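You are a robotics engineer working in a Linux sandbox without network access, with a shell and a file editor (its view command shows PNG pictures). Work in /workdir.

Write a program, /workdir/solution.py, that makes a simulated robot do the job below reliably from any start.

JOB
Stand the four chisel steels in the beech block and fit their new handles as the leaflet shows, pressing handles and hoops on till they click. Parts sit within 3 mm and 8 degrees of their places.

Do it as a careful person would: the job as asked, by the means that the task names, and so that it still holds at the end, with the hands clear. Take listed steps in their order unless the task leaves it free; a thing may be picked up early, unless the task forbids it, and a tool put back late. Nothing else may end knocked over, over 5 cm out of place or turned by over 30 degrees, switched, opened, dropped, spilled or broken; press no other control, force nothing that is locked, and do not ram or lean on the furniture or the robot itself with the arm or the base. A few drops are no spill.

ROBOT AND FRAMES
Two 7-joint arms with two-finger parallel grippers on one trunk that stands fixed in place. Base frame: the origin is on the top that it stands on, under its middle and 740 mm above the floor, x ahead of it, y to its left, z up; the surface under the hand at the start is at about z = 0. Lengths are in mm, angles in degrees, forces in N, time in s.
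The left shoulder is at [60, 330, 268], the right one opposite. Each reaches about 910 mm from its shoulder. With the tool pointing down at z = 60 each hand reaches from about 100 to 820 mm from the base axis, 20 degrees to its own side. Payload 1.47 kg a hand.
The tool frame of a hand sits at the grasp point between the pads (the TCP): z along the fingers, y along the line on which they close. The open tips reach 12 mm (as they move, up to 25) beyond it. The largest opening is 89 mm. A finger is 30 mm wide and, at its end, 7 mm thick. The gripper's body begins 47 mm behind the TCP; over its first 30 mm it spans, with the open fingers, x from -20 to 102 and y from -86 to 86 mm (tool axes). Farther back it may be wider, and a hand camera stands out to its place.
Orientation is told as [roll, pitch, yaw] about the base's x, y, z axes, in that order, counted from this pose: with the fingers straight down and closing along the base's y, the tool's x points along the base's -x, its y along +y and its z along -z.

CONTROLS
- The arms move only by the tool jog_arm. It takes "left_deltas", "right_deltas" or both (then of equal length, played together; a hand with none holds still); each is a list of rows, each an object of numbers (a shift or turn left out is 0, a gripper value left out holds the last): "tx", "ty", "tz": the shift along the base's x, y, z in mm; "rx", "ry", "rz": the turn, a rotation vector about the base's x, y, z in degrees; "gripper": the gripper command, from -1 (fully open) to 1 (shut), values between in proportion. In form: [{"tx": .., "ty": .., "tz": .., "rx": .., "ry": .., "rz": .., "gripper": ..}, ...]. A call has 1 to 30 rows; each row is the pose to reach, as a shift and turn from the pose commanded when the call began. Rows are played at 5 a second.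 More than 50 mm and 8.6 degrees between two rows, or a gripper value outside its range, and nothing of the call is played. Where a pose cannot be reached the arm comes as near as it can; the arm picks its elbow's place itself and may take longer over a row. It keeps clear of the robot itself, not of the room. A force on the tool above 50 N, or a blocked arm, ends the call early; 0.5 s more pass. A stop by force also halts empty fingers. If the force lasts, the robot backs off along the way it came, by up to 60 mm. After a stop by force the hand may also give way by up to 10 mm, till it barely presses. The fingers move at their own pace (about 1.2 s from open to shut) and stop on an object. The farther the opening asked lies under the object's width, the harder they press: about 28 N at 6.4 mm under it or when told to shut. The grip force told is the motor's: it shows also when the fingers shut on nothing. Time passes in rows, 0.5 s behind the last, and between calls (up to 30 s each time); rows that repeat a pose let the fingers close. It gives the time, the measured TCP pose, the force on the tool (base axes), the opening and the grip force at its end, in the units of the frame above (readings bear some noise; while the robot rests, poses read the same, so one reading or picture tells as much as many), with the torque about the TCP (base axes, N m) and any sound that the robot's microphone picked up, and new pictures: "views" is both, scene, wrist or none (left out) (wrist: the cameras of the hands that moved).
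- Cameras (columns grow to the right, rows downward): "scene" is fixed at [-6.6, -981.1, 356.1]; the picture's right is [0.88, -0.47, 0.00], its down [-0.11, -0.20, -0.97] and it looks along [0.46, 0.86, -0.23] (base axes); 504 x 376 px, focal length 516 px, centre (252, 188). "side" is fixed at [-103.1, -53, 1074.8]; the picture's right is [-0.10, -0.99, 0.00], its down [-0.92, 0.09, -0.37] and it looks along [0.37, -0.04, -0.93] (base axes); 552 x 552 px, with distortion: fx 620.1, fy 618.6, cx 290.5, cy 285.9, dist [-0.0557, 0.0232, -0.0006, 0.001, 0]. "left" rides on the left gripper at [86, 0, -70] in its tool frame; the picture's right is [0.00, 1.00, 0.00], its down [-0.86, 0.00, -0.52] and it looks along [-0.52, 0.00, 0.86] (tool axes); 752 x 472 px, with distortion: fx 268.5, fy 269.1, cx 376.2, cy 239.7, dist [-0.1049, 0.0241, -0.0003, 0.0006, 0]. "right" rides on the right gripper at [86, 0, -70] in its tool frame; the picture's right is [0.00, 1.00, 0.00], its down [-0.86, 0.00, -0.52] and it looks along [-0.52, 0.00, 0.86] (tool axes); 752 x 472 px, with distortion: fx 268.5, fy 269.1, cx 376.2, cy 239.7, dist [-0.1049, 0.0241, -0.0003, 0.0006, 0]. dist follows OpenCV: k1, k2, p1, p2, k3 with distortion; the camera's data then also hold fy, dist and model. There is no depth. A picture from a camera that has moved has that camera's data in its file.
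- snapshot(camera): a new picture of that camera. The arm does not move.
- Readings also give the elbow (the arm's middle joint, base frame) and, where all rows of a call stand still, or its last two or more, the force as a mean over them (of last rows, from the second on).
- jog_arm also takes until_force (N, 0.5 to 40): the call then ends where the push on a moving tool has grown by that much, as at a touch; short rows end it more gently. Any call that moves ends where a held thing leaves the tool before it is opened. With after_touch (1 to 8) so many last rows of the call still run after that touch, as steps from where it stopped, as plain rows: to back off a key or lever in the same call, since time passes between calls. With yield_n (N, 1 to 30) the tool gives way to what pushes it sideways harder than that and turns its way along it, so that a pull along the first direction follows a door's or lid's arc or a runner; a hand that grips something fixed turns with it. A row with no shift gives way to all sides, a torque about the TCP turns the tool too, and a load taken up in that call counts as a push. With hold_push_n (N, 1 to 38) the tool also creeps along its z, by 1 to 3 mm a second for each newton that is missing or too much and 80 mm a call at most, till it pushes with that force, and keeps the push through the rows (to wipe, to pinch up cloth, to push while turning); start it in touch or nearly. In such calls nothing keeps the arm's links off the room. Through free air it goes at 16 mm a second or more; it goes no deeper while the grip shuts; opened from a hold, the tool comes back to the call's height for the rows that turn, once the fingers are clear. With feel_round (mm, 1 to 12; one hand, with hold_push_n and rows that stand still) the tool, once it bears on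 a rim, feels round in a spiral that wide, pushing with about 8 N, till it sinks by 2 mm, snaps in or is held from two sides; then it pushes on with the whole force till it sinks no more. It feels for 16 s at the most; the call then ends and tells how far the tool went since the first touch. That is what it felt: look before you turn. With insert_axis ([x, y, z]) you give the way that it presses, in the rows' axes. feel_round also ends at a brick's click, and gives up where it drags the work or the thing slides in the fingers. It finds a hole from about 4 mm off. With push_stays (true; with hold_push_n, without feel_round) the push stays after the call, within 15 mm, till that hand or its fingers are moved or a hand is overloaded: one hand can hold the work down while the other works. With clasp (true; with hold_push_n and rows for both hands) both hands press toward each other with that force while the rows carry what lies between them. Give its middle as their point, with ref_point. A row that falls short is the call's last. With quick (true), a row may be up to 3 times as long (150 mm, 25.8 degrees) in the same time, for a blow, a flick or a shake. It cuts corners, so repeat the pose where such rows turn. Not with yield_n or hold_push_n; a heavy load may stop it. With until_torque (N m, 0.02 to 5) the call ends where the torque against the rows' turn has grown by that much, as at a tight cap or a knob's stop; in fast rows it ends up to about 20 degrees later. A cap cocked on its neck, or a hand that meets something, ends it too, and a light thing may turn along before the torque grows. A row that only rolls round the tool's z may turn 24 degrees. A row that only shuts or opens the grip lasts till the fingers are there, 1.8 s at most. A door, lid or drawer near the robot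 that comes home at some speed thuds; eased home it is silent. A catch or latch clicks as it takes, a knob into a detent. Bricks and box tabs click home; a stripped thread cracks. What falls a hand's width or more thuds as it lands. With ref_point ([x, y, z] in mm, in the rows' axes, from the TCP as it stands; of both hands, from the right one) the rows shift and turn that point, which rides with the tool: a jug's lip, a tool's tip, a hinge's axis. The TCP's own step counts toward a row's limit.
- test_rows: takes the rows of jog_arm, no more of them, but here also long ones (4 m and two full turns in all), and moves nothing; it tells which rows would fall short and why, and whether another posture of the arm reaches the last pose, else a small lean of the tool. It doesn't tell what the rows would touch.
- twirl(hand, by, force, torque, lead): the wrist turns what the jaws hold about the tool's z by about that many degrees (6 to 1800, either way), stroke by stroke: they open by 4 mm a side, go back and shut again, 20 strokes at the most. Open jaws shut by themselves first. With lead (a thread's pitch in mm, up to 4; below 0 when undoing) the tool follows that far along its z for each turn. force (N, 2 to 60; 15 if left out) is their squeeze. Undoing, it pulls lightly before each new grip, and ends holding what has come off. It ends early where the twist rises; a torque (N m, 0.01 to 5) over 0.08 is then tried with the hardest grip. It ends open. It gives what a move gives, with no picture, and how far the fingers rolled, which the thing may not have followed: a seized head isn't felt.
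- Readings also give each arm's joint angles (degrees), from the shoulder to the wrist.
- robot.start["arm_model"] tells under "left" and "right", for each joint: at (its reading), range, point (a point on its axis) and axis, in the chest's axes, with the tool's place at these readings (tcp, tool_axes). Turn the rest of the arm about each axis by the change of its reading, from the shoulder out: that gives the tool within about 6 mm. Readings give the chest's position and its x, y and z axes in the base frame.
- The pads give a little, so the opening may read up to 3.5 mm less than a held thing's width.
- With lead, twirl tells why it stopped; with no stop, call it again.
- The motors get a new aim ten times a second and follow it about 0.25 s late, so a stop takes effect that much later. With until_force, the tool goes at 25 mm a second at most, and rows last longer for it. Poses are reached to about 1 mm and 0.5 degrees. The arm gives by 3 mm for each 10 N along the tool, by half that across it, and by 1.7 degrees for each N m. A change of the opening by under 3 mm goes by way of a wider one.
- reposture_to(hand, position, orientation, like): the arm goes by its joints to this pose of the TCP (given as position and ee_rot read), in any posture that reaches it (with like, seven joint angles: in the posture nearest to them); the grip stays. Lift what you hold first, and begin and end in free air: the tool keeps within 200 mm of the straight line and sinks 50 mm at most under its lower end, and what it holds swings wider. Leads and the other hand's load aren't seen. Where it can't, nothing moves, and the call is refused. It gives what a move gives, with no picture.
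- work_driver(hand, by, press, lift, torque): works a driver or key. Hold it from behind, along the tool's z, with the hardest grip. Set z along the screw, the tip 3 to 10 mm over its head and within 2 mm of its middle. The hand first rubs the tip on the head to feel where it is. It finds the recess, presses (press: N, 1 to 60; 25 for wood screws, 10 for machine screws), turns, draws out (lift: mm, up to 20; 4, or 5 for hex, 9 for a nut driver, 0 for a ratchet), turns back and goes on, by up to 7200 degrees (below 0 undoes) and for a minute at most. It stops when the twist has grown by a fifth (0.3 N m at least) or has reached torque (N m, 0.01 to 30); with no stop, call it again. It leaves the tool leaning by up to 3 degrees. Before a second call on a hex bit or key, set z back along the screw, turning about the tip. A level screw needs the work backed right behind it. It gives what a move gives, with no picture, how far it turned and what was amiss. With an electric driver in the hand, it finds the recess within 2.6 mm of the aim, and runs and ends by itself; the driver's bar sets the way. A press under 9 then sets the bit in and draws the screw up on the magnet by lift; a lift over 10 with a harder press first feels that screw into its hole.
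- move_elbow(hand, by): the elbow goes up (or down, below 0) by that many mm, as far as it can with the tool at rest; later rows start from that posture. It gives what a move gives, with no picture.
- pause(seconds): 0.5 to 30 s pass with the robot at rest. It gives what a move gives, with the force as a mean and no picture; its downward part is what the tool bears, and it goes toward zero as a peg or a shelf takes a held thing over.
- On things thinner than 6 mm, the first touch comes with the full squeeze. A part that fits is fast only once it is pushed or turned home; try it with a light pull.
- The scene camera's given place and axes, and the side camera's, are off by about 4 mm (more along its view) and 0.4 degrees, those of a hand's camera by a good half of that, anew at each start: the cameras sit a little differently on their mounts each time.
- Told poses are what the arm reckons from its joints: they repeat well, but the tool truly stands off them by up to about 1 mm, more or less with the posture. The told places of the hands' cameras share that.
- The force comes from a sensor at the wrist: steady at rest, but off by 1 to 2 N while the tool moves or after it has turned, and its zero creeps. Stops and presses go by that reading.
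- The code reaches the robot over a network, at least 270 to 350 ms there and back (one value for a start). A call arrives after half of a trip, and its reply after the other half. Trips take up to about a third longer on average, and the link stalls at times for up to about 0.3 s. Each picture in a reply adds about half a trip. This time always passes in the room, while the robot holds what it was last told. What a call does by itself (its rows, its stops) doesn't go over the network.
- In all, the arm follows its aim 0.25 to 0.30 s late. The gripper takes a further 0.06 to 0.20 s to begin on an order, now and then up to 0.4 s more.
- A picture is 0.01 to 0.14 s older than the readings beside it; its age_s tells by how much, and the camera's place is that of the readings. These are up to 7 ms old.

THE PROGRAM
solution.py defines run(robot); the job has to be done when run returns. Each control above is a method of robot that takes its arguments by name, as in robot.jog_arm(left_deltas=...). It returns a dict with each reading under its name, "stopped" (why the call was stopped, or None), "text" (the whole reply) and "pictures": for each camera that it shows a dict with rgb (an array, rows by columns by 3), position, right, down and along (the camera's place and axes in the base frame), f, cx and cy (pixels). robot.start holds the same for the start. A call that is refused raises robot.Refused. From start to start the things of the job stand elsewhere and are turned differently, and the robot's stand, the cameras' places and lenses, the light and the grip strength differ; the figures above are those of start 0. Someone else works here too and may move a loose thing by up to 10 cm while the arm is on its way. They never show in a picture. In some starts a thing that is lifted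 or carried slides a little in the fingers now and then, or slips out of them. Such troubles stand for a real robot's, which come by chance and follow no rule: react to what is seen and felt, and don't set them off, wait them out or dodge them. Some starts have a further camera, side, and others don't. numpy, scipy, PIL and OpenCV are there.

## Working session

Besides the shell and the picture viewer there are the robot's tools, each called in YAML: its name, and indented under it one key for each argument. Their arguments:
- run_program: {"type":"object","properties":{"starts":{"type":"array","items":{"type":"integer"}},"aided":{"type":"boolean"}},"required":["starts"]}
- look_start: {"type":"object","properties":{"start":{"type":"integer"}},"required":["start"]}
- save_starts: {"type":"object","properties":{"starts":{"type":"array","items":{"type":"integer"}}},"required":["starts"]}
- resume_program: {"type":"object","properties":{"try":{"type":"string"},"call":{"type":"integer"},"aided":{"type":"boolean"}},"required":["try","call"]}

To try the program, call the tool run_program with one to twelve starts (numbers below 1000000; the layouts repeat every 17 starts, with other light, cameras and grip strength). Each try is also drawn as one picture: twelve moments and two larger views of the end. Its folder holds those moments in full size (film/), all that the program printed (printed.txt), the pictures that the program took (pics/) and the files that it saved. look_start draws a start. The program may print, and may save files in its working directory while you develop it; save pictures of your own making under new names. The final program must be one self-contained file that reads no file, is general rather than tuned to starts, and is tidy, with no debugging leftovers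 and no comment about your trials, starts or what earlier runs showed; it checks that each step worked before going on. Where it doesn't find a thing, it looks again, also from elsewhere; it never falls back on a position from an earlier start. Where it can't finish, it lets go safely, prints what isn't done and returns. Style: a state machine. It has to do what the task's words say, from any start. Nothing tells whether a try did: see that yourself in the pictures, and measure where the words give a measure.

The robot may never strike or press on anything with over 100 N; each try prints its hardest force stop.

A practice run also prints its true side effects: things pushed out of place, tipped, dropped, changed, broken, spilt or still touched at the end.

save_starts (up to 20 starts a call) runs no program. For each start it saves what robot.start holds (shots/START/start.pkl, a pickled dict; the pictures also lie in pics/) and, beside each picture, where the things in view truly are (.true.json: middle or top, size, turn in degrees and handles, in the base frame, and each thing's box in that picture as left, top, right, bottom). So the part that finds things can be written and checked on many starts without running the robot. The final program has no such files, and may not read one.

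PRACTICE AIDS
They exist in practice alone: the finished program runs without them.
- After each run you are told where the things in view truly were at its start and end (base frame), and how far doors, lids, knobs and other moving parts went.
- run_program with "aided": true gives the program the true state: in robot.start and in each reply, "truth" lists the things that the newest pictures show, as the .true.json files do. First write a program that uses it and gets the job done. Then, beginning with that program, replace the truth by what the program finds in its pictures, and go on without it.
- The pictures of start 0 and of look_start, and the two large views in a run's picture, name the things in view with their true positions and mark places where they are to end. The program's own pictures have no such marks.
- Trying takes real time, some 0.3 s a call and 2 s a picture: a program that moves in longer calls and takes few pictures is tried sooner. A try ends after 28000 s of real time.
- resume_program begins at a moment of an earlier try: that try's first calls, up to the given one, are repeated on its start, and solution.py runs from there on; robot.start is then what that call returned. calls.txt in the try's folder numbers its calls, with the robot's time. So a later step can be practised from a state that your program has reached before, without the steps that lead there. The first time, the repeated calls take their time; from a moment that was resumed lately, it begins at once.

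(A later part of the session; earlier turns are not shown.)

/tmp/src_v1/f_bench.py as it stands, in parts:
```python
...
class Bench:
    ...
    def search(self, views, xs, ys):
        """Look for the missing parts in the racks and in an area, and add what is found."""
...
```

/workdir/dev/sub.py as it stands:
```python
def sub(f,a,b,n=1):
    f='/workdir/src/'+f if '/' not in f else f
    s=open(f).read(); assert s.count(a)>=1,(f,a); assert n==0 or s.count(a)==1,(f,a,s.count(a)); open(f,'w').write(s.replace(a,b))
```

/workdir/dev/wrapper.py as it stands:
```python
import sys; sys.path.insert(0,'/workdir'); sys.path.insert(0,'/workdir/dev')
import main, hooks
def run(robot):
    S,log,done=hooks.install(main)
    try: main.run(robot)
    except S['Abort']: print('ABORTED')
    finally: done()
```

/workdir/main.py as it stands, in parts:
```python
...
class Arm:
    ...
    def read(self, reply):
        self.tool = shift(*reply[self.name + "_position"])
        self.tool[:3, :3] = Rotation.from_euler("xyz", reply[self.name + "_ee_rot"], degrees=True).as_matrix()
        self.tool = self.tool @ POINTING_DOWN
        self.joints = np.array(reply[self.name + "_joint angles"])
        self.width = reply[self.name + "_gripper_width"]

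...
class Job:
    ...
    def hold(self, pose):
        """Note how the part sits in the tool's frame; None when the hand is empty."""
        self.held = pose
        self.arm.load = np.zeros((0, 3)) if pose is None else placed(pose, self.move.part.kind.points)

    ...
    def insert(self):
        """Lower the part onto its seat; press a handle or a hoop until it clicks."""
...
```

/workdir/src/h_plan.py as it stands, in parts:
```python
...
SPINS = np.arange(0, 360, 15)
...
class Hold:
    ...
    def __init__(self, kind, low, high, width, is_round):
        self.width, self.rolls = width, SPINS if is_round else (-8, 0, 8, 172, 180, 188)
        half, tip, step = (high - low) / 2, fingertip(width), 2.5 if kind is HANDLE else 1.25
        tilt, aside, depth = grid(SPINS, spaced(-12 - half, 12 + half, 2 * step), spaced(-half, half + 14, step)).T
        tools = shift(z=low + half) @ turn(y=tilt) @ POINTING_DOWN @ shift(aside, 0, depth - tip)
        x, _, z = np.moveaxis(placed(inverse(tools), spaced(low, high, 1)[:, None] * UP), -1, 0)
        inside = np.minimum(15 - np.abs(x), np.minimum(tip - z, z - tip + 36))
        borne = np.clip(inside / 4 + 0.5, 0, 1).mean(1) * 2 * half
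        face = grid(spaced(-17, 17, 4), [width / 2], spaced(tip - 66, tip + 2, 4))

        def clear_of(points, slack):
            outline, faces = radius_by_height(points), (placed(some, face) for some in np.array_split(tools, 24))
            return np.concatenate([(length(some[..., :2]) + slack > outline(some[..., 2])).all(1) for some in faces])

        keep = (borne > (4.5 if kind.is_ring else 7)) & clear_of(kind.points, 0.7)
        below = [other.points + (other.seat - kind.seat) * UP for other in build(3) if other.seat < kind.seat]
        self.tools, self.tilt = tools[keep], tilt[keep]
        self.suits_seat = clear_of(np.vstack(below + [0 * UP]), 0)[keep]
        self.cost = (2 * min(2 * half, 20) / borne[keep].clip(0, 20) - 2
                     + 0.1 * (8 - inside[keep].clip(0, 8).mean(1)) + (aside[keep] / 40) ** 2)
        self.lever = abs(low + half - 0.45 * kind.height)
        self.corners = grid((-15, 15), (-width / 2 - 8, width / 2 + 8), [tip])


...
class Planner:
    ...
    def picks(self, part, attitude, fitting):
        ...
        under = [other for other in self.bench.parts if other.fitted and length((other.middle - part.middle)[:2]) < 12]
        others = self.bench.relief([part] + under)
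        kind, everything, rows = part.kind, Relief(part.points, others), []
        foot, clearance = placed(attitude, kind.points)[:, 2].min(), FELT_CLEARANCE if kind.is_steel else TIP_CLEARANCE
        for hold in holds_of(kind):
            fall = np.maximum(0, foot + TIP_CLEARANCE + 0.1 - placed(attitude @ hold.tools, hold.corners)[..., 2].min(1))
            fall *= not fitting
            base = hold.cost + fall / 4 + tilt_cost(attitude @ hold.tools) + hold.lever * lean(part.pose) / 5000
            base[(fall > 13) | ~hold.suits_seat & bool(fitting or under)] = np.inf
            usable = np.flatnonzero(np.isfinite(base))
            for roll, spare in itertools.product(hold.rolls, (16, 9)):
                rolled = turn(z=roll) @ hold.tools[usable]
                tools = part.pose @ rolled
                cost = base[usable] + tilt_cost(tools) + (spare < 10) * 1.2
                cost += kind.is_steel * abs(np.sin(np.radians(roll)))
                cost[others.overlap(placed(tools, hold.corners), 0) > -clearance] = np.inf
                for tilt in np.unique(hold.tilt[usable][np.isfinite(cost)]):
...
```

resume_program:
  try: "023_start74"
  call: 89
  aided: true

```text
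start 74: the program ran to its end; ended at 454 s after 96 calls; force stops 0; side effects: none; picture: runs/027_start74/film.png
truly, at the start (base frame, mm): narrow chisel steel middle [469.0, 235.0, 88.0], turned -90.0 degrees; brass ferrule middle [263.0, 346.0, 20.0], turned 100.0 degrees; medium chisel steel middle [389.0, 315.0, 88.0], turned -90.0 degrees; brass ferrule middle [251.0, -27.0, 20.0], turned -47.0 degrees; wide chisel steel middle [469.0, 315.0, 88.0], turned -90.0 degrees; brass ferrule middle [242.0, 198.0, 20.0], turned -90.0 degrees; broadest chisel steel middle [217.0, 154.0, 15.0], turned -123.0 degrees; brass ferrule middle [422.0, 13.0, 20.0], turned -170.0 degrees; ash handle middle [534.0, -252.0, 57.0], turned -85.0 degrees; steel hoop middle [471.0, -340.0, 18.0], turned -104.0 degrees; boxwood handle middle [496.0, -133.0, 69.0], turned -96.0 degrees; steel hoop middle [182.0, -341.0, 6.0], turned -85.0 degrees; stained handle middle [171.0, -171.0, 57.0], turned 102.0 degrees; steel hoop middle [244.0, -96.0, 18.0], turned -145.0 degrees; walnut handle middle [433.0, -47.0, 69.0], turned 2.0 degrees; steel hoop middle [371.0, -220.0, 18.0], turned -156.0 degrees
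truly, at the end (base frame, mm): narrow chisel steel middle [336.0, 117.0, 100.0], turned -90.0 degrees; brass ferrule middle [263.0, 346.0, 20.0], turned 100.0 degrees; medium chisel steel middle [336.0, 39.0, 100.0], turned -90.0 degrees; brass ferrule middle [338.0, 116.0, 148.0], turned -48.0 degrees; wide chisel steel middle [335.0, -39.0, 100.0], turned -90.0 degrees; brass ferrule middle [242.0, 198.0, 20.0], turned -90.0 degrees; broadest chisel steel middle [335.0, -116.0, 100.0], turned 89.0 degrees; brass ferrule middle [422.0, 13.0, 20.0], turned -170.0 degrees; ash handle middle [534.0, -252.0, 57.0], turned -85.0 degrees; steel hoop middle [471.0, -340.0, 18.0], turned -104.0 degrees; boxwood handle middle [496.0, -133.0, 69.0], turned -96.0 degrees; steel hoop middle [182.0, -341.0, 6.0], turned -85.0 degrees; stained handle middle [171.0, -171.0, 57.0], turned 102.0 degrees; steel hoop middle [244.0, -96.0, 18.0], turned -145.0 degrees; walnut handle middle [433.0, -47.0, 69.0], turned 2.0 degrees; steel hoop middle [371.0, -220.0, 18.0], turned -156.0 degrees
#42 carry: the left arm was stopped: stopped in row 7 (left hand): the held thing le
#44 a 30 mm steel is not where it was
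#96 Not done: ferrule in slot 1, handle in slot 1, hoop in slot 1, ferrule in slot 2
2 troubles calls 96 t 453 cpu 33 MB 188
```

```bash
cd /workdir; grep -v "sight_slot\|is_in_pl" $(ls -d runs/*_start74 | tail -1)/log.txt | cut -c1-170; echo "023_start75 89 4" > dev/resume.txt
```

```text
#0 t0 locate 30 mm steel [215.8 154.5  14. ] -> slot 3
    fit 30 mm steel 1 0.58 [215.8 154.7  13.7] d [-0.   0.2 -0.3] lean 90 TRUE[ 1.2 -0.7  1.3] t90 y-123
    fit 30 mm steel 2 0.61 [216.  154.7  14. ] d [ 0.2 -0.   0.4] lean 90 TRUE[ 1.  -0.7  1. ] t90 y-123
    plan 30 mm steel right 14.4 PARK [459.   38.7  13.3] +0 -4 w 30 46 z 38.3
   #14 jog_arm 4 STOP row 13:  [216.  154.9  35.4] F [-0.3 -0.4  0.9] w 46.1
    held 0.71 [-0.3  0.4 -1.1] [ 0.3 -0.9 -0.2] TRUE[ 0.8 -0.3  1.1] t86 y-180 my y-2
   #22 jog_arm 3 STOP row 18:  [459.4 111.2  42.1] F [-0.6 -0.7  0.2] w 30.0
#24 t268 locate 30 mm steel [459.  110.6  18.3] -> slot 3
    fit 30 mm steel 1 0.45 [458.9 112.7  17.1] d [-0.1  2.1 -1.3] lean 86 TRUE[ 1.1 -1.7  1.9] t86 y-180
    fit 30 mm steel 2 0.61 [458.9 112.1  18.1] d [ 0.1 -0.6  1. ] lean 86 TRUE[ 1.1 -1.1  0.9] t86 y-180
    plan 30 mm steel left 8.0 fit +41 -45 w 30 46 z 41.5
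   #37 jog_arm 4 STOP row 16:  [459.4 127.1  39.9] F [0.  0.7 0.6] w 46.1
   #42 jog_arm  STOP row 7: the held thing left the tool; the commanded [446.9  86.3 174.3] F [-0.8 -4.8  2.3] w 0.0
!! carry: the left arm was stopped: stopped in row 7 (left hand): the held thing left the tool; the commanded pose is now the measured one ('left', [-23.8, -7.8, 45.4, 13
#42 t310 recover
!! a 30 mm steel is not where it was
#44 t314 search_nearby
    found fer(250,-27,0)0.83 fer(261,346,0)0.81 fer(421,13,0)0.78 fer(240,198,0)0.72 han(170,-171,0)0.78 han(495,-133,0)0.76 han(533,-252,0)0.72 han(432,-46,0)0.68 hoo(37
#55 t338 locate 30 mm steel [470.9 129.4  19.7] -> slot 3
    fit 30 mm steel 1 0.44 [470.7 130.   18.4] d [-0.2  0.5 -1.3] lean 86 TRUE[ 0.3 -1.   0.6] t86 y169
    fit 30 mm steel 2 0.61 [470.6 130.1  18.2] d [-0.1  0.1 -0.2] lean 86 TRUE[ 0.4 -1.1  0.8] t86 y169
    plan 30 mm steel left 7.6 fit +41 -45 w 30 46 z 40.9
   #65 jog_arm 4 STOP row 15:  [474.4 146.8  39.9] F [0.  0.4 0.7] w 46.1
    held 0.67 [-0.7  0.7 -0.9] [-0.3  1.8  1.1] TRUE[-0.1 -1.1  0.1] t0 y90 my y-89
   #73 jog_arm 3 STOP row 22:  [ 314.1 -116.3  119. ] F [-0.1  0.1  0.9] w 30.0
    check 0.60 [-0.2  0.2 30.1] axis [0.2 0. ] [ 334.9 -115.5   99.7] TRUE[ 0.1 -0.5  0.3] t0 y89
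#75 t407 locate ferrule [250.2 -27.   19.6] -> slot 0
    fit ferrule 1 0.66 [249.9 -27.   19.6] d [-0.3  0.  -0.1] lean 0 TRUE[ 1.1 -0.   0.4] t0
    fit ferrule 2 0.65 [249.8 -27.2  19.5] d [-0.  -0.2 -0. ] lean 0 TRUE[1.2 0.2 0.5] t0
    orient ferrule lean 0  conv 0.00 -> 0.16 TRUE[1.2 0.2 0.5] t0
    plan ferrule right 1.0 fit +0 +1 w 23 39 z 39.2
    fit ferrule 1 0.64 [250.1 -27.3  19.6] d [ 0.3 -0.1  0. ] lean 0 TRUE[0.9 0.3 0.4] t0
   #87 jog_arm 4  [250.2 -27.1  39.6] F [0.  0.1 0.1] w 38.8
    held 0.52 [-0.   0.1  1. ] [ 0.1 -0.8  0. ] TRUE[ 1.   0.2 -0.3] t2
    sight_chisel 0.48 [ 0.8 -1.6 30. ] axis [ 0.7 -0.3] [335.3 116.7  99.5] TRUE[0.7 0.3 0.5] t1 y-90
   #94 jog_arm 3 STOP row 18:  [337.2 115.8 166.7] F [-0.2  0.   0.7] w 22.8
    check 0.58 [ 2.5 -2.3 78.4] axis [ 1.2 -0.4] [337.  116.1 147.9] TRUE[ 1.  -0.1  0.1] t2
!! Not done: ferrule in slot 1, handle in slot 1, hoop in slot 1, ferrule in slot 2, handle in slot 2, hoop in slot 2, ferrule in slot 3, handle in slot 3, hoop in slot 3
```

```bash
cd /workdir; cat > dev/grasps.py <<'E'
import glob,re,sys
for f in sorted(glob.glob('/workdir/runs/*/log.txt')):
    if f.split('/')[3]<sys.argv[1]: continue
    L=open(f).read().split('\n')
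    for i,l in enumerate(L):
        m=re.search(r'plan (\d+) mm steel (\w+) (\S+) (fit|PARK \[.*\]) (\S+) (\S+) w (\S+)',l)
        if m and (m[1]=='30' or abs(int(m[5]))>25):
            out='ok'; z=''
            for k in L[i+1:]:
                if 'jog_arm 4' in k and not z: z=re.search(r'\[(.*?)\]',k)[1].split()[2]
                if ' locate ' in k or 'plan ' in k: break
                if k.startswith('!!'): out=k[3:22]+'..'+k[-25:] if 'left the' not in k else k[3:9]+' LEFT'; break
            lean=[re.search(r'lean (\d+)',k)[1] for k in L[max(0,i-4):i] if 'lean' in k][-1:]
            print(f.split('/')[3][:11].replace('start',''),m[1],m[4][:4],m[5],'w',m[7],'z',z,*lean,out,end=' | ' if out=='ok' else '\n')
E
python dev/grasps.py 015
```

```text
015_1 30 fit +40 w 6.6 z 50.7 0 take:  LEFT
015_1 30 fit +40 w 6.6 z 46.2 91 align: slot 4 doesn..sn't show where it should
015_4 30 PARK -2 w 30 z 39.6 178 ok | 015_4 30 fit +40 w 6.6 z 43.4 85 ok | 016_0 30 fit +41 w 30 z 42.7 87 carry: the left arm...0 mm and 4.0 degrees)'])
016_0 30 fit +41 w 30 z 43.1 86 ok | 016_1 30 fit +39 w 6.6 z 44.1 85 ok | 016_13 30 PARK +4 w 30 z 38.7 86 ok | 016_13 30 fit +40 w 6.6 z 42.9 86 ok | 016_16 30 PARK +4 w 30 z 29.2 85 ok | 016_16 30 fit +40 w 6.6 z 43.5 86 ok | 016_19 30 fit +32 w 6.6 z 48.1 77 ok | 016_3 30 fit +28 w 6.6 z  88 approach: the right..ht_gripper_width: 22.9'])
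016_3 30 fit +28 w 6.6 z  88 approach: the right..ht_gripper_width: 22.3'])
016_3 30 fit +28 w 6.6 z  88 approach: the right..ht_gripper_width: 22.0'])
016_3 30 fit +28 w 6.6 z 78.5 88 take: the fingers m..something on the way down
016_3 30 fit +28 w 6.6 z  88 approach: the right..ht_gripper_width: 22.9'])
016_3 30 fit +28 w 6.6 z 74.9 88 take: the fingers m..something on the way down
016_3 30 fit +28 w 6.6 z  89 approach: the right..ht_gripper_width: 22.9'])
016_3 30 fit +28 w 6.6 z  89 approach: the right..ht_gripper_width: 22.9'])
016_3 30 fit +28 w 6.6 z 74.9 89 take: the fingers m..something on the way down
016_3 30 fit +28 w 6.6 z 78.5 88 take: the fingers m..something on the way down
016_3 30 fit +28 w 6.6 z  88 approach: the right..ht_gripper_width: 22.3'])
016_3 30 fit +28 w 6.6 z  88 approach: the right..ht_gripper_width: 22.9'])
016_3 30 fit +28 w 6.6 z 75. 88 take: the fingers m..something on the way down
016_3 30 fit +28 w 6.6 z  89 approach: the right..ht_gripper_width: 22.9'])
016_3 30 fit +28 w 6.6 z  88 approach: the right..ht_gripper_width: 22.9'])
016_3 30 fit +28 w 6.6 z 75.2 88 take: the fingers m..something on the way down
016_3 30 fit +28 w 6.6 z 73.8 88 take: the fingers m..something on the way down
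016_3 30 fit +28 w 6.6 z 75.2 88 take: the fingers m..something on the way down
016_3 30 fit +28 w 6.6 z 74.7 88 take: the fingers m..something on the way down
016_3 30 fit +28 w 6.6 z  89 approach: the right..ht_gripper_width: 22.3'])
016_3 30 fit +28 w 6.6 z  88 approach: the right..ht_gripper_width: 22.0'])
016_3 30 fit +28 w 6.6 z 74.7 89 take: the fingers m..something on the way down
016_3 30 fit +28 w 6.6 z  89 approach: the right..ht_gripper_width: 22.3'])
016_3 30 fit +28 w 6.6 z  89 approach: the right..ht_gripper_width: 22.9'])
016_3 30 fit +28 w 6.6 z  89 approach: the right..ht_gripper_width: 22.0'])
016_3 30 fit +28 w 6.6 z  89 approach: the right..ht_gripper_width: 22.3'])
016_3 30 fit +28 w 6.6 z  88 approach: the right..ht_gripper_width: 22.0'])
016_3 30 fit +28 w 6.6 z 78.1 89 take: the fingers m..something on the way down
016_3 30 fit -33 w 6.6 z  89 approach: the right..ht_gripper_width: 22.9'])
016_3 30 fit +28 w 6.6 z  89 approach: the right..ht_gripper_width: 22.3'])
016_3 30 fit +28 w 6.6 z 75.2 88 take: the fingers m..something on the way down
016_3 30 fit +28 w 6.6 z 78.2 88 take: the fingers m..something on the way down
016_3 30 fit +28 w 6.6 z  89 approach: the right..ht_gripper_width: 22.9'])
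016_3 30 fit +28 w 6.6 z 74.3 89 take: the fingers m..something on the way down
016_3 30 fit -33 w 6.6 z  89 approach: the right..ht_gripper_width: 22.3'])
016_5 30 PARK -3 w 30 z 38.5 93 ok | 016_5 30 fit +40 w 6.6 z 43.1 85 ok | 016_6 30 PARK +0 w 6.6 z  90 approach: the right..ht_gripper_width: 22.1'])
016_6 30 PARK +0 w 6.6 z  89 approach: the right..ht_gripper_width: 22.3'])
016_6 30 PARK +0 w 6.6 z  90 approach: the right..ht_gripper_width: 22.8'])
016_6 30 PARK +0 w 6.6 z  90 approach: the right..ht_gripper_width: 22.8'])
016_6 30 PARK +0 w 6.6 z  90 approach: the right..ht_gripper_width: 22.1'])
016_6 30 PARK +0 w 6.6 z  89 approach: the right..ht_gripper_width: 22.8'])
016_6 30 PARK +0 w 6.6 z  90 approach: the right..ht_gripper_width: 22.1'])
016_6 30 PARK +0 w 6.6 z  90 approach: the right..ht_gripper_width: 22.8'])
016_6 30 PARK +0 w 6.6 z  90 approach: the right..ht_gripper_width: 22.8'])
016_6 30 PARK +0 w 6.6 z  89 approach: the right..ht_gripper_width: 22.3'])
016_6 30 PARK +0 w 6.6 z  89 approach: the right..ht_gripper_width: 22.8'])
016_6 30 PARK +0 w 6.6 z  90 approach: the right..ht_gripper_width: 22.1'])
016_6 30 PARK +0 w 6.6 z  90 approach: the right..ht_gripper_width: 22.8'])
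016_6 30 PARK +0 w 6.6 z  90 approach: the right..ht_gripper_width: 22.3'])
016_6 30 PARK +0 w 6.6 z  89 approach: the right..ht_gripper_width: 22.8'])
016_6 30 PARK +0 w 6.6 z  89 approach: the right..ht_gripper_width: 22.8'])
016_6 30 PARK +0 w 6.6 z  89 approach: the right..ht_gripper_width: 22.3'])
016_6 30 PARK +0 w 6.6 z  90 approach: the right..ht_gripper_width: 22.8'])
016_6 30 PARK +0 w 6.6 z  89 approach: the right..ht_gripper_width: 22.3'])
016_6 30 PARK +0 w 6.6 z  89 approach: the right..ht_gripper_width: 22.1'])
016_6 30 PARK +0 w 6.6 z  89 approach: the right..ht_gripper_width: 22.3'])
016_6 30 PARK +0 w 6.6 z  90 approach: the right..ht_gripper_width: 22.8'])
016_6 30 PARK +0 w 6.6 z  90 approach: the right..ht_gripper_width: 22.3'])
016_6 30 PARK +0 w 6.6 z  89 approach: the right..ht_gripper_width: 22.1'])
016_6 30 PARK +0 w 6.6 z  90 approach: the right..ht_gripper_width: 22.3'])
016_6 30 PARK +0 w 6.6 z  90 approach: the right..ht_gripper_width: 23.3'])
016_6 30 PARK +0 w 6.6 z  89 approach: the right..ht_gripper_width: 22.3'])
016_6 30 PARK +0 w 6.6 z  90 approach: the right..ht_gripper_width: 22.1'])
016_6 30 PARK +0 w 6.6 z  89 approach: the right..ht_gripper_width: 22.3'])
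016_6 30 PARK +0 w 6.6 z  90 approach: the right..ht_gripper_width: 22.8'])
016_6 30 PARK +0 w 6.6 z  89 approach: the right..ht_gripper_width: 22.8'])
016_6 30 PARK +0 w 6.6 z  89 approach: the right..ht_gripper_width: 22.8'])
016_6 30 PARK +0 w 6.6 z  89 approach: the right..ht_gripper_width: 22.3'])
016_6 30 PARK +0 w 6.6 z  90 approach: the right..ht_gripper_width: 22.8'])
016_6 30 PARK +0 w 6.6 z  89 approach: the right..ht_gripper_width: 22.8'])
016_6 30 PARK +0 w 6.6 z  90 approach: the right..ht_gripper_width: 22.1'])
016_6 30 PARK +0 w 6.6 z  90 approach: the right..ht_gripper_width: 22.8'])
016_6 30 PARK +0 w 6.6 z  89 approach: the right..ht_gripper_width: 22.8'])
016_6 30 PARK +0 w 6.6 z  89 approach: the right..ht_gripper_width: 22.3'])
016_6 30 PARK +0 w 6.6 z  90 approach: the right..ht_gripper_width: 22.8'])
016_6 30 PARK +0 w 6.6 z  89 approach: the right..ht_gripper_width: 22.3'])
016_6 30 PARK +0 w 6.6 z  90 approach: the right..ht_gripper_width: 22.8'])
016_6 30 PARK +0 w 6.6 z  90 approach: the right..ht_gripper_width: 22.3'])
016_6 30 PARK +0 w 6.6 z  89 approach: the right..ht_gripper_width: 22.3'])
016_6 30 PARK +0 w 6.6 z  89 approach: the right..ht_gripper_width: 22.3'])
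016_6 30 PARK +0 w 6.6 z  89 approach: the right..ht_gripper_width: 22.8'])
016_6 30 PARK +0 w 6.6 z  90 approach: the right..ht_gripper_width: 22.8'])
016_6 30 PARK +0 w 6.6 z  89 approach: the right..ht_gripper_width: 22.8'])
016_6 30 PARK +0 w 6.6 z  89 approach: the right..ht_gripper_width: 22.8'])
016_6 30 PARK +0 w 6.6 z  89 approach: the right..ht_gripper_width: 22.3'])
018_3 30 PARK -16 w 30 z 45.3 88 ok | 018_3 30 PARK +1 w 30 z 39.2 89 ok | 018_3 30 PARK -3 w 30 z 40.1 86 ok | 018_3 30 PARK +1 w 30 z 38.5 89 ok | 018_3 30 fit +41 w 6.6 z 43.3 86 ok | 018_5 30 PARK -2 w 30 z 38.9 93 ok | 018_5 30 PARK -3 w 30 z 40. 86 ok | 018_5 30 PARK -4 w 30 z 39.8 86 ok | 018_5 30 PARK -3 w 30 z 40.4 86 ok | 018_5 30 PARK -4 w 30 z 39.4 86 ok | 018_5 30 PARK -3 w 30 z 39.2 86 ok | 018_5 30 PARK -4 w 30 z 39.6 85 ok | 018_5 30 PARK -4 w 30 z 39.6 86 ok | 018_5 30 fit +40 w 6.6 z 42.7 85 ok | 020_51 30 fit +40 w 30 z 43.3 86 the 30 mm steel sto..d 11 mm short of its seat
020_52 30 fit +41 w 6.6 z 43.6 86 align: the 30 mm st..esn't show in the fingers
020_57 30 PARK +0 w 30 z 39.5 90 take: the fingers d..t hold of the 30 mm steel
020_57 30 PARK +0 w 30 z 38.4 90 ok | 020_57 30 fit +40 w 6.6 z 43.9 86 ok | 020_60 30 fit +45 w 30 z 41.1 90 the 30 mm steel sto..d 42 mm short of its seat
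020_64 30 PARK -3 w 30 z 41.5 86 ok | 020_64 30 fit +41 w 6.6 z 42.6 86 ok | 020_65 30 PARK -15 w 6.6 z 36.1 89 ok | 020_65 30 fit +41 w 6.6 z 43.4 86 ok | 023_68 30 PARK -3 w 30 z 39.9 86 ok | 023_68 30 fit +41 w 6.6 z 43.9 86 ok | 023_69 30 fit +40 w 6.6 z 44.1 86 ok | 023_70 30 fit +32 w 6.6 z 47.5 78 ok | 023_71 30 PARK -17 w 6.6 z 42.6 89 ok | 023_71 30 fit +41 w 30 z 42.3 86 ok | 023_72 30 PARK -9 w 30 z 43.1 86 take: the fingers d..t hold of the 30 mm steel
023_72 30 PARK -3 w 6.6 z 45.4 86 ok | 023_72 30 fit +41 w 6.6 z 44.5 86 ok | 023_73 30 PARK +3 w 6.6 z 34.8 93 set_down: the 30 mm.. has swung in the fingers
023_73 30 PARK -3 w 30 z 40.7 86 ok | 023_73 30 fit +41 w 6.6 z 43.2 86 ok | 023_74 30 PARK +8 w 30 z 37.6 90 take:  LEFT
023_74 30 PARK -29 w 6.6 z 38.4 90 carry: LEFT
023_74 30 PARK -11 w 30 z  93 approach: the right..right arm can't get there
023_74 30 PARK -27 w 6.6 z 33.2 93 carry: LEFT
023_74 30 PARK +10 w 30 z 41.3 86 ok | 023_74 30 fit +41 w 6.6 z 42.4 86 ok | 023_75 30 fit +45 w 6.6 z 33.2 90 align: the 30 mm st.. has swung in the fingers
023_76 30 fit +48 w 30 z 30.1 94 ok | 027_74 30 PARK +0 w 30 z 35.4 90 ok | 027_74 30 fit +41 w 30 z 39.9 86 carry: LEFT
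027_74 30 fit +41 w 30 z 39.9 86 ok | 
```

```bash
cd /workdir; python - <<'E'
import sys; sys.path.insert(0,'dev')
from sub import sub
sub('h_plan.py','''        self.width, self.rolls = width, SPINS if is_round else (-8, 0, 8, 172, 180, 188)
''','''        self.width, self.is_round = width, is_round
        self.rolls = SPINS if is_round else (-8, 0, 8, 172, 180, 188)
''')
sub('h_plan.py','''            base[(fall > 13)''','''            base += 2.5 * (fitting and not hold.is_round)
            base[(fall > 13)''')
E
bash dev/build.sh; cp dev/wrapper.py solution.py
```

```text
(no output)
```

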